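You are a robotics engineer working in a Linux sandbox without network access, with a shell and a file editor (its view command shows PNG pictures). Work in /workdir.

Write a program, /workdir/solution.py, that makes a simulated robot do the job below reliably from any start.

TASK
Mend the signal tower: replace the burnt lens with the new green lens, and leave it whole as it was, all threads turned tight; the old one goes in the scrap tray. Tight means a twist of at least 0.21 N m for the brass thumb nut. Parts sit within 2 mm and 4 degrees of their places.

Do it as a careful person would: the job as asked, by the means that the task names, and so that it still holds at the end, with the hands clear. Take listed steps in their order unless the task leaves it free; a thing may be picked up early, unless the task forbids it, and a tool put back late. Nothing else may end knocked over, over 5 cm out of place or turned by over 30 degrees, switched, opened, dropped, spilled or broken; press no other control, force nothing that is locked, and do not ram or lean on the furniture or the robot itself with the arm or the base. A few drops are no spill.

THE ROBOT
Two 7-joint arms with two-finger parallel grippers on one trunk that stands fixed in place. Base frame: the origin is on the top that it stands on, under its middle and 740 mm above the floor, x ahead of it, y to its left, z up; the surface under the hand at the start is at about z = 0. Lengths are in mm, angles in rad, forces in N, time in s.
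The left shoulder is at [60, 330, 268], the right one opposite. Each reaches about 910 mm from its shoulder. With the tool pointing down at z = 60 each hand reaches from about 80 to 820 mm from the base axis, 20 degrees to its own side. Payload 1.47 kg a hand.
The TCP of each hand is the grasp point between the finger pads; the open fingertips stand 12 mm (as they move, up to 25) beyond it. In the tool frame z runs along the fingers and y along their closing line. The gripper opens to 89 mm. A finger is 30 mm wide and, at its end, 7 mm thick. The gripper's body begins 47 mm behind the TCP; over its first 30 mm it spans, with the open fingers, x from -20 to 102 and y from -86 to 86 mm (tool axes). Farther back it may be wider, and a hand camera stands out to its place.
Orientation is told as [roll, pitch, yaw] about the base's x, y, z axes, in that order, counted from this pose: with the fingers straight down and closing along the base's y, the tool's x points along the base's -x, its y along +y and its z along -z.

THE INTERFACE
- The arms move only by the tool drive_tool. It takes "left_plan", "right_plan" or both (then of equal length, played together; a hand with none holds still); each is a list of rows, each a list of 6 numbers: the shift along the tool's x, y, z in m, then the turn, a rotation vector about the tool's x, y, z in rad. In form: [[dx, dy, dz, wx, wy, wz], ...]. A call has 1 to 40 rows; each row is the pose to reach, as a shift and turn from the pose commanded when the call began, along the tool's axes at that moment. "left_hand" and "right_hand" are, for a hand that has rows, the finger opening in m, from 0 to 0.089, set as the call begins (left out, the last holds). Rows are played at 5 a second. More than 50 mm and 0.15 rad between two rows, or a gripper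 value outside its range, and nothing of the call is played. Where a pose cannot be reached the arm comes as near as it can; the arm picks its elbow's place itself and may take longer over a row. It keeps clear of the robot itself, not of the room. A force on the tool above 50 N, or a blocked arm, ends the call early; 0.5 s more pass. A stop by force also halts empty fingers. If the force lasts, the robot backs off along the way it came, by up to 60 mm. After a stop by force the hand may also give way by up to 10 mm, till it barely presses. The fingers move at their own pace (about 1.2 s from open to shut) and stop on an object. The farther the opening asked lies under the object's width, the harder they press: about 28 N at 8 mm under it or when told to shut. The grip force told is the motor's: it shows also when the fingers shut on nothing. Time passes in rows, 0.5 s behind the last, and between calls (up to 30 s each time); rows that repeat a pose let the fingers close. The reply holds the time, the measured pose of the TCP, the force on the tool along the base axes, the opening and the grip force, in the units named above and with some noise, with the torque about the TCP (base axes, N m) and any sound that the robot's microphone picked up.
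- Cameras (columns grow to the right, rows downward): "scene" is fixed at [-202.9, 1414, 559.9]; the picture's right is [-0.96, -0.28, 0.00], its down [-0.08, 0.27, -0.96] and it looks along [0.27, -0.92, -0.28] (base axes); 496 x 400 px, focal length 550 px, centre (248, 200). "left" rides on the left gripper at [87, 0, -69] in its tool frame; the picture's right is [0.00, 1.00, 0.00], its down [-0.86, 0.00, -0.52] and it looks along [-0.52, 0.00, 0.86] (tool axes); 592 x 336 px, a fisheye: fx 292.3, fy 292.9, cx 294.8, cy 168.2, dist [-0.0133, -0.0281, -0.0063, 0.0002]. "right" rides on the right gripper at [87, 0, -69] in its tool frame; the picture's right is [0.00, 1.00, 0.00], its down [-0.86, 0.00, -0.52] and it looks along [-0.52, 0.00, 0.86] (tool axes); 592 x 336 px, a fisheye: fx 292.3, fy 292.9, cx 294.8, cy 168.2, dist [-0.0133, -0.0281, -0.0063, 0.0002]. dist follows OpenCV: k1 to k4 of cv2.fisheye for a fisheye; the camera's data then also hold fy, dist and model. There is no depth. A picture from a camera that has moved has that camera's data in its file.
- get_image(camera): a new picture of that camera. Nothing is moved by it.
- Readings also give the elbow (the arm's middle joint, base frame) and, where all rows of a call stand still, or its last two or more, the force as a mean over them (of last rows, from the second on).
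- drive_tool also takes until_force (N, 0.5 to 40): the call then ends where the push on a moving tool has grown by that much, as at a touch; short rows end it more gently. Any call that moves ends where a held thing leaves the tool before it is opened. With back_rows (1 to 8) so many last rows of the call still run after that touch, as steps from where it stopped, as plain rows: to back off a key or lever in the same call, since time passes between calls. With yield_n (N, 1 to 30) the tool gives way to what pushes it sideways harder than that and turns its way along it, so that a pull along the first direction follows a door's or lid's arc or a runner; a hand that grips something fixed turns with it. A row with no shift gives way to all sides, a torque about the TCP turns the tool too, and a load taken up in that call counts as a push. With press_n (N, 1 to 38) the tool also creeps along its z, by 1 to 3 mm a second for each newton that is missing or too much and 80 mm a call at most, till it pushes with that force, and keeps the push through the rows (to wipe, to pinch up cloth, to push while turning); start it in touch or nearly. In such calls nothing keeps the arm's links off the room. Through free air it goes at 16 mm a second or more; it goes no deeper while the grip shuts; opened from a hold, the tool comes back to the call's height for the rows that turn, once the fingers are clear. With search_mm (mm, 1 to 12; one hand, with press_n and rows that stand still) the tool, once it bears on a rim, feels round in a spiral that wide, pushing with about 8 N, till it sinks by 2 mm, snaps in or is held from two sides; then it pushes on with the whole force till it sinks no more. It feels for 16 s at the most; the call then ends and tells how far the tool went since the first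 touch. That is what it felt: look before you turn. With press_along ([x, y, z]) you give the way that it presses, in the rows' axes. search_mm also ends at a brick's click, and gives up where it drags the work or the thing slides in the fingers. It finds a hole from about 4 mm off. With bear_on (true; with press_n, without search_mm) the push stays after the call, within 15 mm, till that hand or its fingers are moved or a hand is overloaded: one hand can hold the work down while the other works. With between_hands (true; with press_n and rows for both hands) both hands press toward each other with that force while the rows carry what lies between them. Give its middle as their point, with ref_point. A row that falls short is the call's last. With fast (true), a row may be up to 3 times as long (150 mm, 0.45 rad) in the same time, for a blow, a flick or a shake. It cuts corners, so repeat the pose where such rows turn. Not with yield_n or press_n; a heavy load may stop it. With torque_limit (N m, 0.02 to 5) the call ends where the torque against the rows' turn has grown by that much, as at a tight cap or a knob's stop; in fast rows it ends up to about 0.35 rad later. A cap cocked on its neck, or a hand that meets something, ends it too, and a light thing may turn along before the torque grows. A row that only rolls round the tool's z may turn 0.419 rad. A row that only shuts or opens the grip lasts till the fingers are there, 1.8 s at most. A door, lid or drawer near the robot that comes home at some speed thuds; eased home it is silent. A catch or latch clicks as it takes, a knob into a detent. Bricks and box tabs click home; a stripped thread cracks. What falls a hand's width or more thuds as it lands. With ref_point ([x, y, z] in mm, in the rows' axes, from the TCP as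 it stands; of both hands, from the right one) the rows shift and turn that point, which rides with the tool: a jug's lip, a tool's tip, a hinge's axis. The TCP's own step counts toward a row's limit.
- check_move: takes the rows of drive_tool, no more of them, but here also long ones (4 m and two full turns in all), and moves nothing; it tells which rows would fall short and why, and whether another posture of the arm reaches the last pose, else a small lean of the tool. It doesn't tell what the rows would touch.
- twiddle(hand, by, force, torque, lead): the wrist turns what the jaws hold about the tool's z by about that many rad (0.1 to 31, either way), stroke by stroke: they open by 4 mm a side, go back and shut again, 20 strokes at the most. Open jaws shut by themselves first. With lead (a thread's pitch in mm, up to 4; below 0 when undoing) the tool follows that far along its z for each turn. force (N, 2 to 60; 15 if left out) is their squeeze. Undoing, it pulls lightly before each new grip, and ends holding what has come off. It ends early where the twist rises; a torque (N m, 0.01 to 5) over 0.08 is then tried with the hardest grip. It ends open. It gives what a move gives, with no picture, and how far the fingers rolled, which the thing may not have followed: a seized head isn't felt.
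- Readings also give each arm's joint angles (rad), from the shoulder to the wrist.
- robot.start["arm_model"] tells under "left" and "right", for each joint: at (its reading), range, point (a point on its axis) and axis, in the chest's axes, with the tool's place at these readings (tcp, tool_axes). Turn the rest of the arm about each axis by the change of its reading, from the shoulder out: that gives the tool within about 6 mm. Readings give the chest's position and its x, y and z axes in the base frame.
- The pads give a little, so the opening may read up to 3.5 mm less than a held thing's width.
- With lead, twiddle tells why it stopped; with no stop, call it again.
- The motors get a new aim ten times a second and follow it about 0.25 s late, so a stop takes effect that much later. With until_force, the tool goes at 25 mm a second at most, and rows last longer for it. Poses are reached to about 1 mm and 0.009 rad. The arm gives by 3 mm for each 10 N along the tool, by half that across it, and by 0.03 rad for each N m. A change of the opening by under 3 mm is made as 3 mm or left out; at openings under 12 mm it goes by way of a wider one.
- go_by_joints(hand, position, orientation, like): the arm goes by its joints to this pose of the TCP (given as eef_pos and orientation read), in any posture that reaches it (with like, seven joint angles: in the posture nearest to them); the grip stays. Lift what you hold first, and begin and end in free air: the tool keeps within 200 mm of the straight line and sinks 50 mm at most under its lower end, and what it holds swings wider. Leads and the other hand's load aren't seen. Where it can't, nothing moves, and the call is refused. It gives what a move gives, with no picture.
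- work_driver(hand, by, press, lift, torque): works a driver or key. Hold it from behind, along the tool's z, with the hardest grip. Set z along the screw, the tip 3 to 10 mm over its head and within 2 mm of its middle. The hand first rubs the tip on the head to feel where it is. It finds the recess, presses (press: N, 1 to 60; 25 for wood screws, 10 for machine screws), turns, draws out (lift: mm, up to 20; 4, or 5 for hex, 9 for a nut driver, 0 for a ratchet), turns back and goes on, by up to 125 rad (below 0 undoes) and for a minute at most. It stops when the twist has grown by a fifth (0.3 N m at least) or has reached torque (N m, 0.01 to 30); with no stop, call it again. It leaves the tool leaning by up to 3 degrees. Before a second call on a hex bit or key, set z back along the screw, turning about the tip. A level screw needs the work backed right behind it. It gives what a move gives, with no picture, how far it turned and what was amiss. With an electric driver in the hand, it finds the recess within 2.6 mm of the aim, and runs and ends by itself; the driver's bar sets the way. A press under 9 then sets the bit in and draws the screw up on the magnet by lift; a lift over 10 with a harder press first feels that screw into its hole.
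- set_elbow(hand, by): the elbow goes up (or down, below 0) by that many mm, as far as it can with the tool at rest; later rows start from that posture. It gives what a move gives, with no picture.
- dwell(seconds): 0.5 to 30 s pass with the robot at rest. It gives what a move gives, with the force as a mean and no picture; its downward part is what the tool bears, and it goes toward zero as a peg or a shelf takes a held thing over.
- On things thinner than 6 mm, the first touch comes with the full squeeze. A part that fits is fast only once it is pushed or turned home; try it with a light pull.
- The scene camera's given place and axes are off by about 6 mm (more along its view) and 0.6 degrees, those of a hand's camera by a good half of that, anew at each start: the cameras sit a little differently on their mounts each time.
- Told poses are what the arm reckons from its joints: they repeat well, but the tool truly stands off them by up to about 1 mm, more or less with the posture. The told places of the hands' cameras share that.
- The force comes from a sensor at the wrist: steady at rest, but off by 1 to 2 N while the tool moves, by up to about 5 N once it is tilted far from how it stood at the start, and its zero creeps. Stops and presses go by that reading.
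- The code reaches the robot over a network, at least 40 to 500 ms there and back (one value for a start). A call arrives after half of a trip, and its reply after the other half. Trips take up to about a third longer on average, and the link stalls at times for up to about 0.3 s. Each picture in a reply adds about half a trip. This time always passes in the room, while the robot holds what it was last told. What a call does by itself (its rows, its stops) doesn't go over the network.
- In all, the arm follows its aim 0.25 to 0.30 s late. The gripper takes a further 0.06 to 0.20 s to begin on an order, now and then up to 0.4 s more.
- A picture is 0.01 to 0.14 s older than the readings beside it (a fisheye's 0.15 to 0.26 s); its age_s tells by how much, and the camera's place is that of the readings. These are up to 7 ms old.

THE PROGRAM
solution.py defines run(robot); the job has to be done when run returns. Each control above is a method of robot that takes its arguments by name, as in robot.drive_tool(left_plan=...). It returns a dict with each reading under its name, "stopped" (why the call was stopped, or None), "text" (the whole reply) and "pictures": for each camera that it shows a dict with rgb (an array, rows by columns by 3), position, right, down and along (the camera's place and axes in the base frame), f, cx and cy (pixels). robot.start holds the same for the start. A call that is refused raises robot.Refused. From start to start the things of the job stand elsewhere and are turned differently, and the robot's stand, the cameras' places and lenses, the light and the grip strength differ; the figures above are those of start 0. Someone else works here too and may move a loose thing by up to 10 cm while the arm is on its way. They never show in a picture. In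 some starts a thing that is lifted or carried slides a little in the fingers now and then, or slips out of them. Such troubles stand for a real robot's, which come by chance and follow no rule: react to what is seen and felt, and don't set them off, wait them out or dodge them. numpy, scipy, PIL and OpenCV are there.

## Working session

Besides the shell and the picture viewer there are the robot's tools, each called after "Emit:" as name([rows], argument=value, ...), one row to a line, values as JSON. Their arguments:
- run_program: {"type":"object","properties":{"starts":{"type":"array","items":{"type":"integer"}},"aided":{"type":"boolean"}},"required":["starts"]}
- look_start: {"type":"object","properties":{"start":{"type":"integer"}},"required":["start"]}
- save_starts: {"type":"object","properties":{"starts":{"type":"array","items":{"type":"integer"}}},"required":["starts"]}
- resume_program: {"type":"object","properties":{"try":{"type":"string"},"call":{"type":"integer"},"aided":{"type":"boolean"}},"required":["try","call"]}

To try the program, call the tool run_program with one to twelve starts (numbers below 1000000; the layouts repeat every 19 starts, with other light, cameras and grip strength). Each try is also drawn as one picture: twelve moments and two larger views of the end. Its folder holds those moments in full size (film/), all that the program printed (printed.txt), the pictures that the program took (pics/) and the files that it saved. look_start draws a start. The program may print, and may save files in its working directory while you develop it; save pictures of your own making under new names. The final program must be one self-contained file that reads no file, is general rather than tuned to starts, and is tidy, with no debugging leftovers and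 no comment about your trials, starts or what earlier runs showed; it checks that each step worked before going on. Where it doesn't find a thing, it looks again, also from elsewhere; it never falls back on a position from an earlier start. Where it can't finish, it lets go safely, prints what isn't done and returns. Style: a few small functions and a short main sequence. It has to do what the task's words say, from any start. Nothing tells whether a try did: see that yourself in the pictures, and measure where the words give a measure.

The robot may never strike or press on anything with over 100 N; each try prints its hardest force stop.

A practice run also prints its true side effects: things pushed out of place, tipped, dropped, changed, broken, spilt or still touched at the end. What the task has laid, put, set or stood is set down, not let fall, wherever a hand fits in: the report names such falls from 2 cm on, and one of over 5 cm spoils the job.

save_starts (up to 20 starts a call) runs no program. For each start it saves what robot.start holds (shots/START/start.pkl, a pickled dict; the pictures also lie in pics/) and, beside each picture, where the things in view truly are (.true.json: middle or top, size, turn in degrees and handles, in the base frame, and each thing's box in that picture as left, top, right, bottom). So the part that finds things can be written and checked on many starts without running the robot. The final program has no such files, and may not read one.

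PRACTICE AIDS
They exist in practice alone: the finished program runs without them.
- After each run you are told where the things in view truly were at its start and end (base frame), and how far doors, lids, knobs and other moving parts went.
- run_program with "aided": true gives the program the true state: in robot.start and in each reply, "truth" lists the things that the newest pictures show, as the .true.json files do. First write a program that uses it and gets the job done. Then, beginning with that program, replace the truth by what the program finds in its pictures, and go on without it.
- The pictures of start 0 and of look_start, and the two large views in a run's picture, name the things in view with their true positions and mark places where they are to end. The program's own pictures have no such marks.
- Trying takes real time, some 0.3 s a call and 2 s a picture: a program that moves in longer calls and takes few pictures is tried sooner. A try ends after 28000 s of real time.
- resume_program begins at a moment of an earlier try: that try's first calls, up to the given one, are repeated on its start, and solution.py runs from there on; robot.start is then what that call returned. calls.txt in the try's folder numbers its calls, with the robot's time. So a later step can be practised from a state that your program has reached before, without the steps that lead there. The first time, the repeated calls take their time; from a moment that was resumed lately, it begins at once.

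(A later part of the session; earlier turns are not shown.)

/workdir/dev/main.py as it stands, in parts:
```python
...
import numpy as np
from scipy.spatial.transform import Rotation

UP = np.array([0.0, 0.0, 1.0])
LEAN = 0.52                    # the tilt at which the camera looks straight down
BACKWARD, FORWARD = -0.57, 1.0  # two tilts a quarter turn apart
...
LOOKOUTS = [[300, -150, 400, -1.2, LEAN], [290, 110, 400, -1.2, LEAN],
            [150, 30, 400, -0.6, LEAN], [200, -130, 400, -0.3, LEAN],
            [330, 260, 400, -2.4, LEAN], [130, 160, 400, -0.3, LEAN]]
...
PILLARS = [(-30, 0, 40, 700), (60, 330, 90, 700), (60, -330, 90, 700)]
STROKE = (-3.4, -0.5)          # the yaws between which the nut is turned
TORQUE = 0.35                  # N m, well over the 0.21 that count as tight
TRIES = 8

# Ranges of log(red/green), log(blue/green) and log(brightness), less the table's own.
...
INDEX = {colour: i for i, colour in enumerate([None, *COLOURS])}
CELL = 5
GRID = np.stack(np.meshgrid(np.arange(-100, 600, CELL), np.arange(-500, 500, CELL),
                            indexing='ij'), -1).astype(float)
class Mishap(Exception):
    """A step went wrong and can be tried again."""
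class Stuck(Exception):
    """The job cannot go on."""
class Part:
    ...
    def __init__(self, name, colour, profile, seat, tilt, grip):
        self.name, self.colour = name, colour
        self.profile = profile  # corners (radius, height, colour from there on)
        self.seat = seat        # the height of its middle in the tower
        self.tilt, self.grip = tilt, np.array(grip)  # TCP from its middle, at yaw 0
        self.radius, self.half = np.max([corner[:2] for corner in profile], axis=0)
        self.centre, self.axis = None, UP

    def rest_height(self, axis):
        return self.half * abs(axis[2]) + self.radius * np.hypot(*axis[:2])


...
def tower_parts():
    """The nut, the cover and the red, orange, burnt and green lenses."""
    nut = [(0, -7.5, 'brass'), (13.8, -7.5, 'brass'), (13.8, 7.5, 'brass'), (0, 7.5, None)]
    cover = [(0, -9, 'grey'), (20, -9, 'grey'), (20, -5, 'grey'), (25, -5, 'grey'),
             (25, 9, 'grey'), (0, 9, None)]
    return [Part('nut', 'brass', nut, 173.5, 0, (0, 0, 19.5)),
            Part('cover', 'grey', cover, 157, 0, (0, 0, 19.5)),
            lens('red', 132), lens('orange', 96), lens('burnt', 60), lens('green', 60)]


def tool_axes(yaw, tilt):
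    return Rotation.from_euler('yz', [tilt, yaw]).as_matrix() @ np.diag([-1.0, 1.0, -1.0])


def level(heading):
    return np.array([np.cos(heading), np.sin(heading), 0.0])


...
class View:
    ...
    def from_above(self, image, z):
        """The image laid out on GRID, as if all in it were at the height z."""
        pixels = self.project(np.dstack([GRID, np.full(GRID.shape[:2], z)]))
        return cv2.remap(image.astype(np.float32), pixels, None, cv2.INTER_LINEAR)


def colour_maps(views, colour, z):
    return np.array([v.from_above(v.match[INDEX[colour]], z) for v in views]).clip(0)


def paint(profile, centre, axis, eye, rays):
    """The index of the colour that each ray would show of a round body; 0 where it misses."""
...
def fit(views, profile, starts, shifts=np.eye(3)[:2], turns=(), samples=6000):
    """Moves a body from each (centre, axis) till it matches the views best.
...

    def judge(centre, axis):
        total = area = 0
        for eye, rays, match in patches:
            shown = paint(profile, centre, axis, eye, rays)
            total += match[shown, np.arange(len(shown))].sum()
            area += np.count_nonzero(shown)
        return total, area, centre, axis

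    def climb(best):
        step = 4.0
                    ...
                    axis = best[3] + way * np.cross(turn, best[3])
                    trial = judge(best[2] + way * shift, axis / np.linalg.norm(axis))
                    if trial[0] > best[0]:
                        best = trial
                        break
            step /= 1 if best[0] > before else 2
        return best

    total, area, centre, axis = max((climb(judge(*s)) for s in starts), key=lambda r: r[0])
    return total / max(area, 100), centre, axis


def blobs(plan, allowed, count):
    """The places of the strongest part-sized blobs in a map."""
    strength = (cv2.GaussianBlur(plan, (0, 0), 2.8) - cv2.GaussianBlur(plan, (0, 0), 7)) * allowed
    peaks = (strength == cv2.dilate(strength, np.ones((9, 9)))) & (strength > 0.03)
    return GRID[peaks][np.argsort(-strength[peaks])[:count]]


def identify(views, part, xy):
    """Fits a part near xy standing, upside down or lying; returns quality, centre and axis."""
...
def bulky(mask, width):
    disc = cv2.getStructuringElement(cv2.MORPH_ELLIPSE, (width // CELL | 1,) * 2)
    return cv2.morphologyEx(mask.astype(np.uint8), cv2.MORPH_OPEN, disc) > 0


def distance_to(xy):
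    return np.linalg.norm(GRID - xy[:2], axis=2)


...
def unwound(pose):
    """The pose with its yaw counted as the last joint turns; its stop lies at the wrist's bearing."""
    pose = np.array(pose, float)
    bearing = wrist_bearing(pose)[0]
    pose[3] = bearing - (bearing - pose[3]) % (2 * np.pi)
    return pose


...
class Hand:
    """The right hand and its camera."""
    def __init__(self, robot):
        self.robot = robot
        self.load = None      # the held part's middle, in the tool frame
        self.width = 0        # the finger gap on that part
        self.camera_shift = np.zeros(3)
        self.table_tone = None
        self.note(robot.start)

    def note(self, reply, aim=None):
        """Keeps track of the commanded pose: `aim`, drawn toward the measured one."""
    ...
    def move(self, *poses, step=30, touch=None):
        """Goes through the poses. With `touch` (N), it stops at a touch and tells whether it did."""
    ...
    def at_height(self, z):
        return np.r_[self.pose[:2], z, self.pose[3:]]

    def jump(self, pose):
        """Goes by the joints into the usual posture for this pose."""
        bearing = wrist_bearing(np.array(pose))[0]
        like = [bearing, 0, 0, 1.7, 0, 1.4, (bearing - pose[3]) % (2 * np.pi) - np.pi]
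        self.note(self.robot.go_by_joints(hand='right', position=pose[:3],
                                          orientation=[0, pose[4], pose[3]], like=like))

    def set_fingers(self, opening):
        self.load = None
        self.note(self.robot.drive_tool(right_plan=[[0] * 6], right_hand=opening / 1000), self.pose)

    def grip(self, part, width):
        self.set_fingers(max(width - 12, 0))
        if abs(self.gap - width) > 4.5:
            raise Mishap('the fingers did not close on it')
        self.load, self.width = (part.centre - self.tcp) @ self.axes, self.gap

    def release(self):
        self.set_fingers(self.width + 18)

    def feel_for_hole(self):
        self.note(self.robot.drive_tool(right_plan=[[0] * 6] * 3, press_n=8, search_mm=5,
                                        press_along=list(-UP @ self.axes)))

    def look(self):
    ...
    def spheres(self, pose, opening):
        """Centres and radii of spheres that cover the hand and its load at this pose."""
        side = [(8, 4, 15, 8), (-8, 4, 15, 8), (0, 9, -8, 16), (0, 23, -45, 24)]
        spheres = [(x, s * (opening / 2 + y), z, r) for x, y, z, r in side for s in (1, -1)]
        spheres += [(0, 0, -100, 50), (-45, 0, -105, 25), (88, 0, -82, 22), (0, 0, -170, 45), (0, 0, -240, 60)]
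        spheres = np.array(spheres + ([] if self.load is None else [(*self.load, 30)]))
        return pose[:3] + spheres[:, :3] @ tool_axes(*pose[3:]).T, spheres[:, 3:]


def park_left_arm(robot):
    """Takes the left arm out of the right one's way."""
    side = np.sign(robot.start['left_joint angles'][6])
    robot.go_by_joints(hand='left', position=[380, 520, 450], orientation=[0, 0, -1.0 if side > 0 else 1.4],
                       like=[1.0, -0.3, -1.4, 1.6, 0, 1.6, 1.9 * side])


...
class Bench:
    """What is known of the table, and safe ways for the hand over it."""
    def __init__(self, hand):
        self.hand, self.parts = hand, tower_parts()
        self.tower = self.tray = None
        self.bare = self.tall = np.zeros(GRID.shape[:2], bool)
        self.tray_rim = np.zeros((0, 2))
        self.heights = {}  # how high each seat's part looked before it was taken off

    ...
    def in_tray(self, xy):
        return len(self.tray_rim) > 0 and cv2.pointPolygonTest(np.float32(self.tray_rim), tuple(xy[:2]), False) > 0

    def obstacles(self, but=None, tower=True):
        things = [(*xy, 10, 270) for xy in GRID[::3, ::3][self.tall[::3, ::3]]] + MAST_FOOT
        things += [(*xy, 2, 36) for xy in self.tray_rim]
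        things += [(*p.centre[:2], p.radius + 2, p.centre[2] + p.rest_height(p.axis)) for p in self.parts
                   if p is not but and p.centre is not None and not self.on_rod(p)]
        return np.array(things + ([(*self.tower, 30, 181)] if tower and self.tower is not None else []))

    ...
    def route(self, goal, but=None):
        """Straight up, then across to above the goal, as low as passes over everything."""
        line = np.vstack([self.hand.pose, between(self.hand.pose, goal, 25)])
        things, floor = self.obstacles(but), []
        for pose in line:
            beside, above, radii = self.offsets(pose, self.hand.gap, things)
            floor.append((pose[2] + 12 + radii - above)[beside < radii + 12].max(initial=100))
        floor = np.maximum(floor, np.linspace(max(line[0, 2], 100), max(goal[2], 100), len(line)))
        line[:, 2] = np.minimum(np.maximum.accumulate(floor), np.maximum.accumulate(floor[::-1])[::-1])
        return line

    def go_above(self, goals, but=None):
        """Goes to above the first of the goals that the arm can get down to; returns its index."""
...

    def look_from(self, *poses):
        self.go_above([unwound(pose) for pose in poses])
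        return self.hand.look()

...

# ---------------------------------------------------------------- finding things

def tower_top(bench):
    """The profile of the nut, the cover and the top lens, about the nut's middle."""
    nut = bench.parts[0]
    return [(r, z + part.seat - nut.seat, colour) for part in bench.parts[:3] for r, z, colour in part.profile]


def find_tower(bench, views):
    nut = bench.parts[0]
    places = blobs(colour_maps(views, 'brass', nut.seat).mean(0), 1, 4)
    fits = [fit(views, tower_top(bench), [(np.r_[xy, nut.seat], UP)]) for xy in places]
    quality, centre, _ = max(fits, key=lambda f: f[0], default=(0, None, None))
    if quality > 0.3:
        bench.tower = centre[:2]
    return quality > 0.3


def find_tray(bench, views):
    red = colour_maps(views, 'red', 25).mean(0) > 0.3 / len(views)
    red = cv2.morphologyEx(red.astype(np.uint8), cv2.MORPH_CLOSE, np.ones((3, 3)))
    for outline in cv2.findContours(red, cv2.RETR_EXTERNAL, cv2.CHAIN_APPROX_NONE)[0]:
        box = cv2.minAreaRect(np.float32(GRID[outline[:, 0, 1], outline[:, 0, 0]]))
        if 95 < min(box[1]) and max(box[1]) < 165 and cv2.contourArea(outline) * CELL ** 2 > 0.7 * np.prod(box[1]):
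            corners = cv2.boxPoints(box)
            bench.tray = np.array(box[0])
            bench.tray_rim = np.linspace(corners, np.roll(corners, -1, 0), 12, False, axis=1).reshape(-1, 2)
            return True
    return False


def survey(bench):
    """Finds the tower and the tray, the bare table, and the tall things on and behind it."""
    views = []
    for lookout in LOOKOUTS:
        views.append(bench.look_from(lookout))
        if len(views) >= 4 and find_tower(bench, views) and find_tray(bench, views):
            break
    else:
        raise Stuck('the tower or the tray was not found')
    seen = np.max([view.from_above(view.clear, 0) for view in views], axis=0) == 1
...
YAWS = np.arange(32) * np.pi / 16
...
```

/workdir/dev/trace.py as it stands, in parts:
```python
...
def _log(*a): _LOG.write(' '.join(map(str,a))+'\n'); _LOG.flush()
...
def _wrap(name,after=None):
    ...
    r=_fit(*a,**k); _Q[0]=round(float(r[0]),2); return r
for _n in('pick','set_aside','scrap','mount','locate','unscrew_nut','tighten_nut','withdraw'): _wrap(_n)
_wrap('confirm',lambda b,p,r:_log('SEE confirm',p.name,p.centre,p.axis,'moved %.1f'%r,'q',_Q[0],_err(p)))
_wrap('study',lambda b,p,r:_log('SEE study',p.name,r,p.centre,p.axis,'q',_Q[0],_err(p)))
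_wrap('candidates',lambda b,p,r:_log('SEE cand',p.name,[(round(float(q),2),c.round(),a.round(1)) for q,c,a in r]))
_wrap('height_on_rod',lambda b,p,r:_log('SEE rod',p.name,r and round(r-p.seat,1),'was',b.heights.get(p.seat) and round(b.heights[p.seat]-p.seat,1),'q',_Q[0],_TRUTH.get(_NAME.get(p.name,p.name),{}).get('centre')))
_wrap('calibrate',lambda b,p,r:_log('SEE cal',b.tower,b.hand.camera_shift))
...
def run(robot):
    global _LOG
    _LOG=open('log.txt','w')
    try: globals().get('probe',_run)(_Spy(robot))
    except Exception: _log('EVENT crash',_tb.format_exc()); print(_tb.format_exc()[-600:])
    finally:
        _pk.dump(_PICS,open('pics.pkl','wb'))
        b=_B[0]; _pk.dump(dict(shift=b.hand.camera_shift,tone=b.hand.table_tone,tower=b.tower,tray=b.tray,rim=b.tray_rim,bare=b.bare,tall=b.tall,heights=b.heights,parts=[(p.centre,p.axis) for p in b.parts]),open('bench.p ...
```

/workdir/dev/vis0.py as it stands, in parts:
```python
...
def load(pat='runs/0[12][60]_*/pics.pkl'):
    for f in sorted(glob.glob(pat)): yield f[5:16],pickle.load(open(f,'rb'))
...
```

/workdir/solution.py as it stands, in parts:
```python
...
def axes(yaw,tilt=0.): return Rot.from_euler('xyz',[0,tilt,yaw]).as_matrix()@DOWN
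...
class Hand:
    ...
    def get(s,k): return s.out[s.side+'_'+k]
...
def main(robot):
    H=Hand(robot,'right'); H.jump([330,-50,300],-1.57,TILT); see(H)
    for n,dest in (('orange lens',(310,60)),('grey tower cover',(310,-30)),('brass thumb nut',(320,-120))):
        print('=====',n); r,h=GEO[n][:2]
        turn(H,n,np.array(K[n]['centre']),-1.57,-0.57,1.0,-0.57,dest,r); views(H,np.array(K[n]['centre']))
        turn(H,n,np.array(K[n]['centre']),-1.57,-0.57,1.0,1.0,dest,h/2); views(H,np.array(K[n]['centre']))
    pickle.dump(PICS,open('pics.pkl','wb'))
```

```bash
cd /workdir; python3 - <<'E'
s=open('dev/main.py').read()
def rep(a,b,n=1):
    global s
    assert s.count(a)>=1,a
    s=s.replace(a,b)
rep("from scipy.spatial.transform","from scipy.ndimage import maximum_filter1d\nfrom scipy.spatial.transform")
rep("TORQUE = 0.35 ","THREAD = 5.5                   # how far the nut runs down from loose to tight\nTORQUE = 0.35 ")
rep("nut, 173.5, 0","nut, 179, 0")
rep("# the height of its middle in the tower","# the height of its middle when laid on the tower")
# quality per colour
rep('''    def judge(centre, axis):
        total = area = 0
        for eye, rays, match in patches:
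            shown = paint(profile, centre, axis, eye, rays)
            total += match[shown, np.arange(len(shown))].sum()
            area += np.count_nonzero(shown)
        return total, area, centre, axis
''','''    def judge(centre, axis):
        sums = areas = 0
        for eye, rays, match in patches:
            shown = paint(profile, centre, axis, eye, rays)
            sums = sums + np.bincount(shown, match[shown, np.arange(len(shown))], len(INDEX))[1:]
            areas = areas + np.bincount(shown, None, len(INDEX))[1:]
        large = areas > max(30, 0.06 * areas.sum())
        return sums.sum(), (sums[large] / areas[large]).mean() if large.any() else 0, centre, axis
''')
rep('''    total, area, centre, axis = max((climb(judge(*s)) for s in starts), key=lambda r: r[0])
    return total / max(area, 100), centre, axis
''','''    return max((climb(judge(*start)) for start in starts), key=lambda result: result[0])[1:]
''')
rep("self.load = None      # the held part's middle, in the tool frame","self.load = None      # the held part's middle and axis, in the tool frame")
rep('''        self.load, self.width = (part.centre - self.tcp) @ self.axes, self.gap

    def release(self):
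        self.set_fingers(self.width + 18)
''','''        self.load, self.width = np.array([part.centre - self.tcp, part.axis]) @ self.axes, self.gap
        part.centre = None

    def release(self, part):
        offset, part.axis = self.load @ self.axes.T
        part.centre = self.tcp + offset
        self.set_fingers(self.width + 18)
''')
rep("[(*self.load, 30)]","[(*self.load[0], 30)]")
rep("self.heights = {}  # how high each seat's part looked before it was taken off","self.usual_rise = {}  # by seat: how high its part looked before it was taken off")
rep("things += [(*xy, 2, 36)","things += [(*xy, 5, 36)")
rep("floor = np.maximum(floor, np.linspace(max(line[0, 2], 100), max(goal[2], 100), len(line)))","floor = np.maximum(maximum_filter1d(floor, 3), line[:, 2])")
i=s.index("# ---------------------------------------------------------------- finding things")
s=s[:i]+'''# ---------------------------------------------------------------- finding things

def tower_top(bench):
    """The profile of the tight nut, the cover and the top lens, and the height it is counted from."""
    nut, cover, top_lens = bench.parts[:3]
    origin = nut.seat - THREAD
    return origin, nut.profile + [(r, z + part.seat - origin, colour)
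                                  for part in (cover, top_lens) for r, z, colour in part.profile]


def find_tower(bench, views):
    height, profile = tower_top(bench)
    places = blobs(colour_maps(views, 'brass', height).mean(0), 1, 4)
    fits = [fit(views, profile, [(np.r_[xy, height], UP)]) for xy in places]
    quality, centre, _ = max(fits, key=lambda f: f[0], default=(0, None, None))
    if quality > 0.2:
        bench.tower = centre[:2]


def find_tray(bench, views):
    seen = sum(view.from_above(view.clear, 25) for view in views)
    red = (colour_maps(views, 'red', 25).sum(0) > 0.5 * seen + 0.01).astype(np.uint8)
    for outline in cv2.findContours(red, cv2.RETR_EXTERNAL, cv2.CHAIN_APPROX_NONE)[0]:
        box = cv2.minAreaRect(np.float32(GRID[outline[:, 0, 1], outline[:, 0, 0]]))
        if 90 < min(box[1]) and max(box[1]) < 160 and cv2.contourArea(outline) * CELL ** 2 > 0.7 * np.prod(box[1]):
            corners = cv2.boxPoints(box)
            bench.tray = np.array(box[0])
            bench.tray_rim = np.linspace(corners, np.roll(corners, -1, 0), 12, False, axis=1).reshape(-1, 2)


def survey(bench):
    """Looks over the table: for the tower, the tray, the bare top and the tall things on it."""
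    views = []
    for lookout in LOOKOUTS:
        views += bench.views_from([lookout])
        if len(views) >= 4:
            if bench.tower is None:
                find_tower(bench, views)
            find_tray(bench, views)
            if bench.tower is not None and bench.tray is not None:
                break
    else:
        raise Stuck('the tower or the tray was not found')
    seen = np.max([view.from_above(view.clear, 0) for view in views], axis=0) == 1
    bench.bare = colour_maps(views, 'table', 0).max(0) > 0.3
    bench.tall = (bulky(seen & ~bench.bare, 70) & (GRID[..., 0] > 140) & (GRID[..., 1] > -400)
                  & (distance_to(bench.tower) > 75) & (distance_to(bench.tray) > 105))
    return views


def calibrate(bench):
    """Looks at the tower's top from all round: that gives its axis and the camera's true place."""
    height, profile = tower_top(bench)
    expected, equations, sightings = np.r_[bench.tower, height], [], []
    for yaw, tilt in ((-0.4, LEAN), (-1.9, LEAN), (-3.4, LEAN), (-3.4, 0), (-1.9, 0), (-0.4, 0)):
        for view in bench.views_from([[*bench.tower, 230, y, tilt] for y in (yaw, 0.6 * yaw - 0.7)]):
            ray = (expected - view.eye) / np.linalg.norm(expected - view.eye)
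            shifts = [view.axes[0], np.cross(ray, view.axes[0]), 3 * ray]
            quality, centre, _ = fit([view], profile, [(expected, UP)], shifts, samples=12000)
            if quality > 0.35:
                equations.append(np.c_[np.eye(3)[:, :2], -view.axes.T])
                sightings.append(centre - height * UP)
    if len(sightings) < 4:
        raise Stuck('the top of the tower could not be made out')
    solution = np.linalg.lstsq(np.vstack(equations), np.concatenate(sightings), rcond=None)[0]
    bench.tower, bench.hand.camera_shift = solution[:2], solution[2:]
    for part in bench.parts[:5]:
        part.centre = np.r_[bench.tower, part.seat]


def candidates(bench, part, views):
    """The places on the table where these views seem to show the part, the likeliest first."""
    allowed = ~bench.tall & (distance_to(bench.tower) > 35) & (distance_to(0 * UP) > 55)
    for other in bench.parts:
        if other.centre is not None:
            allowed &= distance_to(other.centre) > 25
    fits = [identify([view], part, xy) for view, plan in zip(views, colour_maps(views, part.colour, part.half))
            for xy in blobs(plan, allowed, 3)]
    places = []
    for quality, centre, _ in sorted(fits, key=lambda f: -f[0]):
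        if quality > 0.25 and all(np.linalg.norm(centre[:2] - xy) > 20 for xy in places):
            places.append(centre[:2])
    return places[:4]


def study(bench, part, xy):
    """Looks closely at a place from two sides; tells whether the part is there."""
    views = [view for yaws in ((-0.4, 0.3, -1.2), (-3.2, -2.6, -3.9))
             for view in bench.views_from([[*xy, 130, yaw, 0] for yaw in yaws])]
    quality, centre, axis = identify(views, part, xy) if views else (0, None, None)
    if quality < 0.4:
        return False
    if bench.in_tray(centre):
        _, centre, axis = fit(views, part.profile, [(centre + TRAY_FLOOR * UP, axis)], turns=[UP])
    part.centre, part.axis = centre, axis
    return True


def rise_on_rod(bench, part, height):
    """How far above this height the part looks on the rod; None where it isn't on it."""
    start = (np.r_[bench.tower, height], UP)
    quality, centre, _ = fit([bench.hand.look()], part.profile, [start], [UP])
    return centre[2] - height if quality > 0.25 else None


def locate(bench, part):
    """Looks for a part: on the rod if the hand is there, then all over the table."""
    hand, part.centre = bench.hand, None
    last = hand.pose[:2]
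    if np.linalg.norm(last - bench.tower) < 40 and part.seat in bench.usual_rise:
        bench.go_above([[*bench.tower, 230, -0.8, part.tilt]])
        rise = rise_on_rod(bench, part, part.seat)
        if rise is not None and rise > -10:
            part.centre, part.axis = np.r_[bench.tower, part.seat + rise * (rise > 8)], UP
            return
    if any(study(bench, part, xy) for xy in candidates(bench, part, survey(bench))):
        return
    for lookout in [[*last, 300, -1.2, LEAN]] + LOOKOUTS[4:]:
        if any(study(bench, part, xy) for xy in candidates(bench, part, bench.views_from([lookout]))):
            return
    raise Stuck(f'the {part.name} was not found')


def confirm(bench, part):
    """Looks at a part from just above it, and returns how far off it was believed."""
    quality, centre, axis = fit([bench.hand.look()], part.profile, [(part.centre, part.axis)], turns=[UP])
    if quality < 0.35:
        raise Mishap('it is not where it was')
    error = np.linalg.norm(centre - part.centre)
    part.centre, part.axis = centre, axis
    return error


# ---------------------------------------------------------------- handling parts

def turning_grip(part, tilt):
    """The tool-frame middle of a part that lies flat with the fingers' lowest corner on its axis."""
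    across = 23 * np.sin(tilt) - 15 * np.sign(tilt) * np.cos(tilt)
    above = 1 + part.half / 5 + 23 * np.cos(tilt) + 15 * abs(np.sin(tilt)) - part.half
    return -np.array([across, 0, above]) @ tool_axes(0, tilt)


def grasps(part):
    """Ways to take the part: (pose, cost, its middle in the tool frame, width, tilt to set it down at).

    A part that lies or is upside down is turned by a quarter, or else first carried to where there is room."""
    width, usual = 2 * part.radius, -part.grip @ tool_axes(0, part.tilt)
    if part.axis[2] > 0.7:
        ways = [(yaw, part.tilt, 0, usual, width, part.tilt) for yaw in YAWS]
    elif part.axis[2] < -0.7:
        ways = [(yaw, BACKWARD, 0, turning_grip(part, BACKWARD), width, FORWARD) for yaw in YAWS]
        ways += [(yaw, part.tilt, 30, usual, width, part.tilt) for yaw in YAWS]
    else:
        heading, deep = np.arctan2(part.axis[1], part.axis[0]), np.array([0, 0, 15.0])
        ways = [(heading + np.pi, BACKWARD, 0, turning_grip(part, FORWARD), width, FORWARD),
                (heading, FORWARD, 0, turning_grip(part, BACKWARD), width, BACKWARD)]
        ways += [(heading + k * np.pi / 2, 0, 30, deep, 2 * part.half if k % 2 else width, 0) for k in range(4)]
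    return [([*(part.centre - tool_axes(yaw, tilt) @ middle), yaw, tilt], cost, middle, width, end)
            for yaw, tilt, cost, middle, width, end in ways]


def pick(bench, part):
    """Takes the part off the rod or the table; returns the tilt at which to set it down."""
    hand, on_rod = bench.hand, bench.on_rod(part)
    for _ in range(3):
        ways = bench.rank(grasps(part), 2 * part.radius + 16, bench.obstacles(part, not on_rod))
        pose, middle, width, end_tilt = ways[bench.go_above([way[0] for way in ways], part)]
        hand.set_fingers(width + 16)
        if on_rod:
            break
        hand.move(pose + [0, 0, 60, 0, 0])
        if confirm(bench, part) < 8:
            pose[:3] = part.centre - tool_axes(*pose[3:]) @ middle
            break
    else:
        raise Mishap('it keeps moving')
    hand.move(np.r_[pose[:2], hand.pose[2], pose[3:]])
    if hand.move(pose, step=5, touch=6) and hand.pose[2] > pose[2] + 3:
        raise Mishap('the fingers met something')
    if on_rod and part.seat not in bench.usual_rise:
        bench.usual_rise[part.seat] = rise_on_rod(bench, part, part.seat) or 0
    hand.grip(part, width)
    if on_rod and hand.move(hand.at_height(225), step=5, touch=15):
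        hand.release(part)
        raise Mishap('it sticks on the rod')
    return end_tilt


def carry(bench, centres, tilt, onto_rod=False):
    """Brings the held part above one of these places; returns the pose that sets it there."""
    hand = bench.hand
    choices = [([*(centre - tool_axes(yaw, tilt) @ hand.load[0]), yaw, tilt], 3 * rank)
               for rank, centre in enumerate(centres) for yaw in YAWS]
    poses = [way[0] for way in bench.rank(choices, hand.width + 18, bench.obstacles(tower=not onto_rod))]
    return poses[bench.go_above(poses)]


def set_down(bench, part, places, tilt, floor=0):
    hand = bench.hand
    height = floor + part.rest_height(tool_axes(0, tilt) @ hand.load[1])
    pose = carry(bench, [np.r_[xy, height] for xy in places], tilt)
    hand.move(pose + [0, 0, 60, 0, 0])
    hand.move(pose - [0, 0, 8, 0, 0], step=3, touch=4)
    if hand.pose[2] > pose[2] + 27:
        raise Mishap('something lies in its place')
    hand.release(part)
    x, y, z = part.axis
    part.centre[2], part.axis = height, UP * np.sign(z) if abs(z) > 0.7 else level(np.arctan2(y, x))
    hand.move(hand.at_height(pose[2] + 60))
    confirm(bench, part)


def set_aside(bench, part, tilt):
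    """Sets the held part down on the bare table near the tower, with room for the hand around it."""
    things = np.vstack([bench.obstacles(), PILLARS])
    places = GRID[::3, ::3][(bulky(bench.bare, 80) & (abs(GRID[..., 0] - 290) < 130))[::3, ::3]]
    room = np.linalg.norm(places[:, None] - things[:, :2], axis=2) - things[:, 2]
    spare = (room - np.where(things[:, 3] > 60, 105, 55)).min(1)
    wanted = 5 if (tool_axes(0, tilt) @ bench.hand.load[1])[2] > 0.7 and tilt == part.tilt else 70
    cost = np.linalg.norm(places - bench.tower, axis=1) + 20 * (wanted - spare).clip(0)
    set_down(bench, part, places[np.argsort(cost)[:12:3]], tilt)


def scrap(bench, part, tilt):
    set_down(bench, part, [bench.tray], tilt, TRAY_FLOOR)
    view = bench.hand.look()
    around = (distance_to(part.centre) < 42) & (view.from_above(view.clear, TRAY_FLOOR) == 1)
    if colour_maps([view], 'table', TRAY_FLOOR)[0][around].mean() > 0.1:
        raise Mishap('the tray is no longer there')


def mount(bench, part, tilt):
    """Threads the held part onto the rod and lowers it till it rests."""
    hand, seat = bench.hand, np.r_[bench.tower, part.seat]
    pose = carry(bench, [seat], tilt, onto_rod=True)
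    for _ in range(3):
        hand.move(hand.at_height(pose[2] - 3), step=3, touch=4)
        rest = hand.pose[2]
        if rest < pose[2] + 2:
            break
        hand.feel_for_hole()
        if hand.pose[2] > rest - 1.5:
            break
    if hand.pose[2] > pose[2] + 20:
        raise Mishap('it did not go onto the rod')
    hand.release(part)
    part.centre, part.axis = seat, UP
    hand.move(np.r_[pose[:2], hand.pose[2], pose[3:]], pose, step=5)
    rise = rise_on_rod(bench, part, part.seat)
    if rise is None or rise > bench.usual_rise[part.seat] + 3:
        raise Mishap('it does not sit on its seat')


def move_part(bench, part, deliver):
    """Takes a part from wherever and however it lies, stands it up and delivers it."""
    hand, in_doubt = bench.hand, False
    for _ in range(TRIES):
        try:
            if in_doubt and hand.load is not None:
                set_aside(bench, part, hand.pose[4])
            if hand.load is None and (in_doubt or part.centre is None):
                hand.set_fingers(max(hand.gap, 66))
                locate(bench, part)
            in_doubt = False
            tilt = pick(bench, part) if hand.load is None else part.tilt
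            if tilt == part.tilt and (tool_axes(0, tilt) @ hand.load[1])[2] > 0.7:
                return deliver(bench, part, tilt)
            set_aside(bench, part, tilt)
        except Mishap as mishap:
            print(f'The {part.name}: {mishap}; trying again.')
            in_doubt = True
    raise Stuck(f'the {part.name} could not be moved')


# ---------------------------------------------------------------- the nut

def stroke(bench, height, way, **limit):
    """Turns the nut by one stroke of the wrist (way 1 tightens, -1 undoes); returns the turns made."""
    hand = bench.hand
    start, end = STROKE[::-way]
    hand.move(np.r_[bench.tower, height, start, 0])
    hand.note(hand.robot.twiddle(hand='right', by=way * abs(end - start), force=30, lead=way, **limit))
    return abs(hand.pose[3] - start) / (2 * np.pi)


def unscrew(bench, nut):
    """Undoes the nut till a light pull lifts it; it is then in the hand."""
    hand, tight_height, turns = bench.hand, nut.seat - THREAD + nut.grip[2], 0
    bench.go_above([[*bench.tower, tight_height, STROKE[0], 0]])
    hand.set_fingers(44)
    if hand.move(hand.at_height(tight_height), step=5, touch=6):
        raise Stuck('the fingers did not get round the nut')
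    bench.usual_rise[nut.seat] = rise_on_rod(bench, nut, nut.seat - THREAD) or 0
    for _ in range(30):
        turns += stroke(bench, tight_height + min(turns, THREAD), -1)
        if turns > THREAD:
            hand.move(np.r_[bench.tower, tight_height + THREAD, hand.pose[3], 0])
            hand.grip(nut, 2 * nut.radius)
            if not hand.move(hand.at_height(hand.pose[2] + 8), step=1, touch=8):
                return
            hand.release(nut)
    raise Stuck('the nut did not come off')


def tighten(bench, nut):
    """Runs the nut down till two strokes in a row meet the torque, and checks its height."""
    hand, tight_height, turns, firm = bench.hand, nut.seat - THREAD + nut.grip[2], 0, 0
    for _ in range(30):
        turns += stroke(bench, tight_height + max(THREAD - turns, 0), 1, torque=TORQUE)
        firm = firm + 1 if 'torque asked' in hand.reply['text'] or 'too hard' in hand.reply['text'] else 0
        if firm == 2:
            break
    else:
        raise Stuck('the nut did not get tight')
    hand.set_fingers(44)
    hand.move(np.r_[bench.tower, tight_height, hand.pose[3], 0])
    rise = rise_on_rod(bench, nut, nut.seat - THREAD)
    if rise is None or rise > bench.usual_rise[nut.seat] + 2.5:
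        raise Stuck('the nut is tight but stands too high')


def withdraw(hand):
    """Sets down what is still held, and takes the hand away."""
    try:
        if hand.load is not None:
            hand.move(hand.at_height(15), step=4, touch=4)
        hand.set_fingers(max(hand.gap, 66))
        hand.move(hand.at_height(max(hand.pose[2], 330)))
    except Mishap as mishap:
        print(f'The hand may not be clear: {mishap}')


def run(robot):
    bench = Bench(Hand(robot))
    nut, cover, red, orange, burnt, green = bench.parts
    try:
        park_left_arm(robot)
        bench.hand.jump(LOOKOUTS[0])
        survey(bench)
        calibrate(bench)
        locate(bench, green)
        unscrew(bench, nut)
        for part in (nut, cover, red, orange):
            move_part(bench, part, set_aside)
        move_part(bench, burnt, scrap)
        for part in (green, orange, red, cover, nut):
            move_part(bench, part, mount)
        tighten(bench, nut)
        print('The tower is mended.')
    except (Stuck, Mishap, robot.Refused) as trouble:
        print(f'The tower is not mended: {trouble}')
    withdraw(bench.hand)
'''
i=s.index("    def look_from(self"); j=s.index("# ---------------------------------------------------------------- finding things")
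s=s[:i]+'''    def views_from(self, poses):
        """A view from the first of these poses that the hand gets to; an empty list if there is none."""
        try:
            self.go_above([unwound(pose) for pose in poses])
        except Mishap:
            return []
        return [self.hand.look()]


'''+s[j:]
rep("TRIES = 8\n","TRAY_FLOOR = 4\nYAWS = np.arange(32) * np.pi / 16\nTRIES = 8\n")
rep("return np.array([v.from_above(v.match[INDEX[colour]], z) for v in views]).clip(0)","return np.array([view.from_above(view.match[INDEX[colour]].clip(0), z) for view in views])")
open('dev/main.py','w').write(s)
t=open('dev/trace.py').read()
t=t.replace("'unscrew_nut','tighten_nut'","'unscrew','tighten','survey'")
t=t.replace("[(round(float(q),2),c.round(),a.round(1)) for q,c,a in r]","[c.round() for c in r]")
t=t.replace("""_wrap('height_on_rod',lambda b,p,r:_log('SEE rod',p.name,r and round(r-p.seat,1),'was',b.heights.get(p.seat) and round(b.heights[p.seat]-p.seat,1),""","""_wrap('rise_on_rod',lambda b,p,r:_log('SEE rod',p.name,r and round(r,1),'was',round(b.usual_rise.get(p.seat,99),1),""").replace("heights=b.heights","rise=b.usual_rise")
open('dev/trace.py','w').write(t)
E
cat dev/main.py dev/trace.py > solution.py; python3 -c "import solution"; wc -l dev/main.py
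```

```text
798 dev/main.py
```

Emit:
run_program(starts=[57,58], aided=true)

```text
start 57: the program ran to its end; ended at 708 s after 419 calls; force stops 0; side effects: none; picture: runs/022_start57/film.png
truly, at the start (base frame, mm): green lens middle [60.0, 106.0, 20.0], turned -24.0 degrees; orange lens middle [185.0, 150.0, 96.0], turned -90.0 degrees; red lens middle [185.0, 150.0, 132.0], turned -90.0 degrees; grey tower cover middle [185.0, 150.0, 157.0], turned -90.0 degrees; brass thumb nut middle [185.0, 150.0, 173.0], turned -90.0 degrees; burnt lens middle [185.0, 150.0, 60.0], turned -90.0 degrees; scrap tray top [274.0, -138.0, 4.0], turned -106.0 degrees; leaflet middle [425.0, 445.0, 133.0], turned -89.0 degrees; scrap tray middle [274.0, -138.0, 18.0], turned -106.0 degrees
truly, at the end (base frame, mm): green lens middle [60.0, 106.0, 20.0], turned -24.0 degrees; orange lens middle [335.0, 130.0, 20.0], turned -124.0 degrees; red lens middle [259.0, 280.0, 20.0], turned -113.0 degrees; grey tower cover middle [289.0, 55.0, 9.0], turned -91.0 degrees; brass thumb nut middle [200.0, 11.0, 8.0], turned 59.0 degrees; burnt lens middle [273.0, -140.0, 24.0], turned -79.0 degrees; scrap tray top [274.0, -138.0, 4.0], turned -106.0 degrees; scrap tray middle [274.0, -138.0, 18.0], turned -106.0 degrees; leaflet middle [425.0, 445.0, 133.0], turned -89.0 degrees
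The green lens: the arm cannot reach it; trying again.
The green lens: the arm cannot reach it; trying again.
The green lens: the arm cannot reach it; trying again.
The green lens: the arm cannot reach it; trying again.
The green lens: the arm cannot reach it; trying again.
The green lens: the arm cannot reach it; trying again.
The green lens: the arm cannot reach it; trying again.
The green lens: the arm cannot reach it; trying again.
The tower is not mended: the green lens could not be moved

start 58: the program ran to its end; ended at 916 s after 339 calls; force stops 0; side effects: none; picture: runs/022_start58/film.png
truly, at the start (base frame, mm): green lens middle [150.0, -129.0, 20.0], turned -4.0 degrees; orange lens middle [185.0, 150.0, 96.0], turned -90.0 degrees; red lens middle [185.0, 150.0, 132.0], turned -90.0 degrees; grey tower cover middle [185.0, 150.0, 157.0], turned -90.0 degrees; brass thumb nut middle [185.0, 150.0, 173.0], turned -90.0 degrees; burnt lens middle [185.0, 150.0, 60.0], turned -90.0 degrees; scrap tray top [290.0, -143.0, 4.0], turned -99.0 degrees; scrap tray middle [290.0, -143.0, 18.0], turned -99.0 degrees; leaflet middle [411.0, 466.0, 133.0], turned -88.0 degrees
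truly, at the end (base frame, mm): green lens middle [185.0, 150.0, 60.0], turned -38.0 degrees; orange lens middle [185.0, 150.0, 96.0], turned -78.0 degrees; red lens middle [185.0, 150.0, 132.0], turned -89.0 degrees; grey tower cover middle [185.0, 151.0, 157.0], turned -91.0 degrees; brass thumb nut middle [185.0, 150.0, 173.0], turned -5.0 degrees; burnt lens middle [292.0, -145.0, 24.0], turned -79.0 degrees; scrap tray top [290.0, -143.0, 4.0], turned -99.0 degrees; leaflet middle [411.0, 466.0, 133.0], turned -88.0 degrees; scrap tray middle [290.0, -143.0, 18.0], turned -99.0 degrees
The tower is mended.
```

```bash
cd /workdir; grep -E "^(SEE|EVENT|==)|CHECK|REFUSED" runs/022_start58/log.txt | cut -c1-200; echo; grep -n -A14 "== unscrew" runs/022_start58/log.txt | cut -c1-260;  grep -B12 -A3 "== pick grey\|== set_aside nut" runs/022_start58/log.txt | cut -c1-230
```

```text
== survey 
SEE tray None [ 287.23 -144.12] [290.0, -143.0, 18.0]
SEE cal [185.64 149.84] [  1.89   1.01 -10.98]
== locate green lens
== survey 
SEE tray None [ 291.85 -145.48] [290.0, -143.0, 18.0]
SEE cand green lens [array([ 150., -133.])]
SEE study green lens True [ 150.62 -128.25   20.  ] [0. 0. 1.] q 0.91 err [0.62 0.75 0.  ] tilt 0
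== unscrew nut
SEE rod nut 1.0 was 99 q 0.74 [185.0, 150.0, 173.0]
== set_aside nut
SEE confirm nut [201.73   9.37   7.56] [0. 0. 1.] moved 1.4 q 0.85 err [ 1.73 -0.63 -0.44] tilt 0
== pick cover
SEE rod cover -0.2 was 99 q 0.79 [185.0, 150.0, 157.0]
== set_aside cover
SEE confirm cover [290.75  55.08   9.13] [0. 0. 1.] moved 0.5 q 0.74 err [ 0.75 -0.92  0.13] tilt 0
== pick red lens
SEE rod red lens 4.5 was 99 q 0.66 [185.0, 150.0, 132.0]
== set_aside red lens
SEE confirm red lens [334.51 144.43  20.09] [0. 0. 1.] moved 0.7 q 0.91 err [ 1.51 -0.57  0.09] tilt 0
== pick orange lens
SEE rod orange lens 3.1 was 99 q 0.39 [185.0, 150.0, 96.0]
== set_aside orange lens
SEE confirm orange lens [396.25  69.61  20.11] [0. 0. 1.] moved 1.0 q 0.65 err [ 1.25 -0.39  0.11] tilt 0
== pick burnt lens
SEE rod burnt lens 4.0 was 99 q 0.35 [185.0, 151.0, 60.0]
== scrap burnt lens
SEE confirm burnt lens [ 293.35 -145.7    24.13] [0. 0. 1.] moved 1.4 q 0.43 err [ 1.35 -0.7   0.13] tilt 0
== pick green lens
SEE confirm green lens [ 151.5 -129.    20. ] [0. 0. 1.] moved 1.2 q 0.82 err [1.5 0.  0. ] tilt 0
== mount green lens
SEE rod green lens 4.5 was 4.0 q 0.57 [185.0, 150.0, 60.0]
== pick orange lens
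SEE confirm orange lens [396.25  69.61  20.11] [0. 0. 1.] moved 0.0 q 0.64 err [ 1.25 -0.39  0.11] tilt 0
== mount orange lens
SEE rod orange lens 3.1 was 3.1 q 0.38 [185.0, 150.0, 96.0]
== pick red lens
SEE confirm red lens [334.63 144.43  20.09] [0. 0. 1.] moved 0.1 q 0.89 err [ 1.63 -0.57  0.09] tilt 0
== mount red lens
SEE rod red lens 6.1 was 4.5 q 0.65 [185.0, 149.0, 132.0]
== pick cover
SEE confirm cover [290.38  55.7    9.13] [0. 0. 1.] moved 0.7 q 0.74 err [ 0.38 -0.3   0.13] tilt 0
== mount cover
SEE rod cover -0.6 was -0.2 q 0.84 [185.0, 151.0, 157.0]
== pick nut
SEE confirm nut [201.48   9.87   7.56] [0. 0. 1.] moved 0.6 q 0.87 err [ 1.48 -0.13 -0.44] tilt 0
== mount nut
SEE rod nut 1.8 was 1.0 q 0.81 [185.0, 150.0, 179.0]
== tighten nut
SEE rod nut 1.4 was 1.0 q 0.74 [185.0, 150.0, 173.0]
== withdraw 

44:== unscrew nut
45-#69 drive plan=14 | [186.3 149.7 215.7] [0.   0.   2.88] F [-0.1, -0.3, -0.1] gap 88.9 q [ 0.6  0.1  0.8  2.  -0.1  1.1  1.7] t 91.0
46-#70 drive plan=1 hand=0.044 | [186.2 149.3 215.5] [-0.    0.    2.88] F [0.0, -0.3, -0.1] gap 43.6 q [ 0.6  0.1  0.8  2.  -0.1  1.1  1.7] t 92.7
47-#71 drive plan=5 until_force=6 | [184.8 150.2 193.8] [-0.    0.    2.88] F [0.4, -0.1, -0.1] gap 43.6 q [ 0.6  0.2  0.8  2.  -0.1  1.   1.7] t 94.5
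48-#73 pic 16
49-SEE rod nut 1.0 was 99 q 0.74 [185.0, 150.0, 173.0]
50-#74 drive plan=1 | [185.5 150.5 192.8] [ 0.   -0.01  2.88] F [0.2, -0.1, 0.1] gap 43.6 q [ 0.6  0.2  0.8  2.  -0.1  1.   1.7] t 97.0
51-#75 twidd by=-2.9 force=30 lead=-1 | [184.6 150.4 193.4] [ 0.   0.  -0.5] F [0.1, -0.2, -0.2] gap 41.8 q [ 0.3  0.3  1.1  2.  -0.3  1.  -1.1] t 108.5
52-     | fingers rolled: -2.897
53-     | strokes: 2
54-#76 drive plan=13 | [185.7 149.7 193.1] [-0.    0.   -2.01] F [0.4, 0.0, 0.0] gap 41.8 q [ 0.5  0.2  0.9  2.  -0.2  1.   0.3] t 111.8
55-#77 drive plan=12 | [185.6 149.8 192.9] [ 0.   -0.    2.88] F [0.2, -0.5, -0.3] gap 41.8 q [ 0.6  0.2  0.7  2.  -0.1  1.   1.7] t 115.1
56-#78 twidd by=-2.9 force=30 lead=-1 | [184.1 150.6 193.5] [ 0.   0.  -0.5] F [0.3, -0.3, 0.0] gap 42.1 q [ 0.3  0.2  1.   2.  -0.2  1.  -1.2] t 126.2
57-     | fingers rolled: -2.897
58-     | strokes: 2
#118 drive plan=8 until_force=8 | [185.8 149.2 198.6] [ 0.   0.  -0.5] F [1.5, -0.3, 0.1] gap 28.1 q [ 0.6  0.2  0.8  2.  -0.1  1.  -1.2] t 334.8
     | stopped in row 6 (right hand): TOUCH; the commanded pose now lies on the row's line, as far along as the tool got
#119 drive plan=1 hand=0.046 | [185.8 149.2 198.7] [ 0.   0.  -0.5] F [0.4, 0.0, 0.0] gap 45.7 q [ 0.6  0.2  0.8  2.  -0.1  1.  -1.2] t 336.1
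#120 drive plan=13 | [185.9 149.2 198.6] [ 0.    0.   -2.01] F [0.3, -0.3, -0.1] gap 45.7 q [ 0.7  0.1  0.6  2.  -0.1  1.   0.3] t 339.5
#121 drive plan=12 | [186.1 150.4 197.8] [0.   0.   2.89] F [0.5, -0.1, 0.0] gap 45.7 q [ 0.8  0.1  0.5  2.  -0.1  1.   1.6] t 342.6
#122 twidd by=-2.9 force=30 lead=-1 | [183.9 150.1 203.6] [ 0.   -0.   -0.49] F [0.3, -0.3, -0.7] gap 27.4 q [ 0.6  0.2  0.8  2.  -0.1  1.1 -1.2] t 351.9
     | fingers rolled: -2.897
     | strokes: 2
     | stopped: it has come off its thread and is still held
#123 drive plan=1 | [184.9 150.6 200. ] [ 0.   -0.   -0.49] F [-1.2, -1.1, 2.2] gap 27.4 q [ 0.6  0.2  0.8  2.  -0.1  1.  -1.2] t 352.9
#124 drive plan=1 hand=0.016 | [184.3 150.7 197.9] [ 0.    0.   -0.49] F [-2.6, 2.6, -1.7] gap 27.4 q [ 0.6  0.2  0.8  2.  -0.1  1.  -1.2] t 353.8
#125 drive plan=8 until_force=8 | [186.1 149.7 206.8] [ 0.   -0.   -0.49] F [0.2, -0.1, -0.7] gap 27.4 q [ 0.6  0.1  0.8  2.  -0.1  1.1 -1.2] t 356.2
== set_aside nut
#127 drive plan=16 | [199.   10.9 101. ] [ 0.    0.   -0.78] F [0.3, -0.1, -0.6] gap 27.4 q [ 0.5 -0.2  0.7  2.6  0.2  0.7 -1.3] t 360.4
#128 drive plan=1 | [198.6  10.9  86.4] [-0.    0.   -0.78] F [0.4, -0.2, -0.5] gap 27.4 q [ 0.5 -0.1  0.7  2.6  0.1  0.6 -1.3] t 361.3
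#129 drive plan=23 until_force=4 | [199.5  11.2  25.6] [-0.    0.   -0.79] F [0.5, 0.0, -0.1] gap 27.4 q [ 0.5  0.1  0.7  2.6 -0.2  0.4 -1. ] t 366.6
```

```bash
cd /workdir; grep -n -A22 "== pick green" runs/022_start57/log.txt | head -30| cut -c1-330; tail -22 runs/022_start58/log.txt | cut -c1-250
```

```text
215:== pick green lens
216-#204 CHECK 32 right hand would fall short: row 28, 29, 30, 31, 32 (row 28: the arm would meet the robot's body; short by 13.0 mm and 5.236 rad; no clear posture reaches the last pose from here; it does with the tool turned by [0.157, -0.157, 0.122] rad about the base axes)
217-#206 drive plan=10 | [290.2 -79.1 300.1] [ 0.01  0.52 -1.5 ] F [-0.2, 0.1, -0.1] gap 68.0 q [-0.2 -0.9  0.5  2.5  0.9  1.4 -1.6] t 469.9
218-#207 CHECK 26 right hand would fall short: row 23, 24, 25, 26 (row 23: the arm would meet the other arm; short by 26.0 mm and 0.017 rad; no clear posture reaches the last pose from here; it does with the tool turned by [0.157, -0.157, 0.122] rad about the base axes)
219-EVENT pick green lens the arm cannot reach it
220-#208 drive plan=1 hand=0.068 | [290.2 -79.2 299.7] [ 0.01  0.52 -1.5 ] F [-0.3, 0.2, -0.1] gap 68.0 q [-0.2 -0.9  0.5  2.5  0.9  1.4 -1.6] t 470.8
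221-== locate green lens
222-== survey 
223-#210 drive plan=6 | [ 300.5 -150.3  400.1] [-0.    0.52 -1.21] F [-0.2, 0.2, 0.1] gap 68.0 q [-0.2 -0.6  0.3  2.2  0.7  1.8 -1.9] t 472.6
224-#212 pic 27
225-#214 drive plan=12 | [289.3 110.6 399.3] [-0.    0.52 -1.2 ] F [-0.2, -0.2, -0.2] gap 68.0 q [-0.2 -0.3  0.9  1.8  0.7  1.4 -1.3] t 476.9
226-#216 pic 28
227-#218 drive plan=8 | [149.3  30.2 399.7] [ 0.01  0.52 -0.6 ] F [-0.3, -0.5, 0.0] gap 68.0 q [ 0.1 -0.6  0.6  2.   0.8  1.8 -1.9] t 480.6
228-#220 pic 29
229-#222 drive plan=8 | [ 200.1 -130.1  400.2] [ 0.    0.52 -0.3 ] F [-0.2, -0.1, 0.0] gap 68.0 q [ 0.1 -0.6  0.3  2.1  0.5  2.  -2.4] t 484.1
230-#224 pic 30
231-SEE tray None [ 272.76 -140.07] [274.0, -138.0, 18.0]
232-SEE cand green lens [array([ 54., 110.])]
233-#226 drive plan=17 | [ 53.9 110.2 140.2] [ 0.   -0.   -0.39] F [-0.2, 0.2, -0.2] gap 68.0 q [-0.1 -0.8  1.5  2.2  0.9  1.2 -1.8] t 490.9
234-#228 pic 31
235-#230 drive plan=13 | [ 54.3 110.6 135.3] [ 0.   0.  -1.8] F [0.1, -0.3, -0.4] gap 68.0 q [-0.1 -1.1  1.5  2.2  1.1  1.4 -0.5] t 495.5
236-#231 drive plan=12 | [ 54.1 109.9 133.2] [0.   0.   3.08] F [0.1, -0.2, -0.3] gap 68.0 q [-0.2 -1.2  1.4  2.2  1.2  1.5  0.8] t 498.4
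237-#233 pic 32
--
239:== pick green lens
240-#234 CHECK 13 right hand would fall short: row 10, 11, 12, 13 (row 10: the arm would meet the other arm; short by 25.0 mm and 0.017 rad; no clear posture reaches the last pose from here; it does with the tool turned by [0.157, -0.157, 0.122] rad about the base axes)
241-#236 drive plan=16 | [291.1 -80.2 298.9] [-0.    0.52 -1.5 ] F [0.0, -0.1, -0.3] gap 68.0 q [ 0.  -0.8  0.4  2.5  0.8  1.3 -1.5] t 503.9
242-#237 CHECK 26 right hand would fall short: row 23, 24, 25, 26 (row 23: the arm would meet the other arm; short by 24.0 mm and 0.017 rad; no clear posture reaches the last pose from here; it does with the tool turned by [0.157, -0.157, 0.122] rad about the base axes)
243-EVENT pick green lens the arm cannot reach it
244-#238 drive plan=1 hand=0.068 | [290.7 -80.2 298.6] [-0.    0.52 -1.5 ] F [-0.3, 0.2, -0.2] gap 68.0 q [ 0.  -0.8  0.4  2.5  0.8  1.3 -1.5] t 504.8
#327 drive plan=12 | [185.5 149.5 193.1] [ 0.01  0.   -0.5 ] F [0.1, -0.5, 0.5] gap 41.8 q [ 0.6  0.2  0.8  2.  -0.1  1.  -1.2] t 865.6
#328 twidd by=2.9 force=30 lead=1 torque=0.35 | [184.3 150.3 192.5] [0.   0.   2.89] F [-0.3, -0.2, 0.4] gap 42.1 q [ 0.8  0.1  0.5  2.  -0.1  1.   1.6] t 874.7
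     | fingers rolled: 2.897
     | strokes: 2
#329 drive plan=13 | [184.7 149.6 193.4] [ 0.    0.   -1.89] F [0.1, -0.3, 0.5] gap 42.1 q [ 0.7  0.1  0.7  2.  -0.1  1.   0.1] t 878.0
#330 drive plan=12 | [185.1 150.  193.1] [ 0.    0.   -0.51] F [0.0, -0.4, 0.5] gap 42.1 q [ 0.6  0.2  0.8  2.  -0.1  1.  -1.2] t 881.2
#331 twidd by=2.9 force=30 lead=1 torque=0.35 | [185.2 149.8 193.3] [ 0.    0.   -0.92] F [0.0, -0.5, 0.4] gap 41.8 q [ 0.6  0.2  0.7  2.  -0.1  1.  -0.8] t 894.7
     | fingers rolled: 0.175
     | strokes: 2
     | stopped: the twist at the wrist rose to the torque asked for
#332 drive plan=4 | [185.6 150.3 192. ] [ 0.   0.  -0.5] F [-0.1, -0.2, 0.2] gap 41.8 q [ 0.6  0.2  0.8  2.  -0.1  1.  -1.2] t 896.3
#333 twidd by=2.9 force=30 lead=1 torque=0.35 | [185.4 149.9 191.4] [ 0.    0.   -0.58] F [0.1, 0.0, 0.3] gap 41.8 q [ 0.6  0.2  0.8  2.  -0.1  1.  -1.1] t 909.1
     | fingers rolled: 0.017
     | strokes: 2
     | stopped: the twist at the wrist rose to the torque asked for
#334 drive plan=1 hand=0.044 | [185.4 149.9 191.3] [ 0.    0.   -0.58] F [0.1, -0.3, 0.4] gap 44.3 q [ 0.6  0.2  0.8  2.  -0.1  1.  -1.1] t 910.6
#335 drive plan=1 | [185.5 149.7 193.6] [ 0.    0.   -0.58] F [0.1, -0.2, 0.5] gap 44.3 q [ 0.6  0.2  0.8  2.  -0.1  1.  -1.2] t 911.5
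#337 pic 37
SEE rod nut 1.4 was 1.0 q 0.74 [185.0, 150.0, 173.0]
== withdraw 
#338 drive plan=1 hand=0.066 | [185.4 149.6 193.4] [ 0.    0.   -0.58] F [0.0, -0.2, 0.3] gap 66.2 q [ 0.6  0.2  0.8  2.  -0.1  1.  -1.2] t 914.5
#339 drive plan=5 | [185.8 149.6 330.1] [ 0.    0.   -0.58] F [0.0, -0.5, 0.3] gap 66.2 q [ 0.6  0.1  0.8  1.7 -0.1  1.4 -1.2] t 916.3
```

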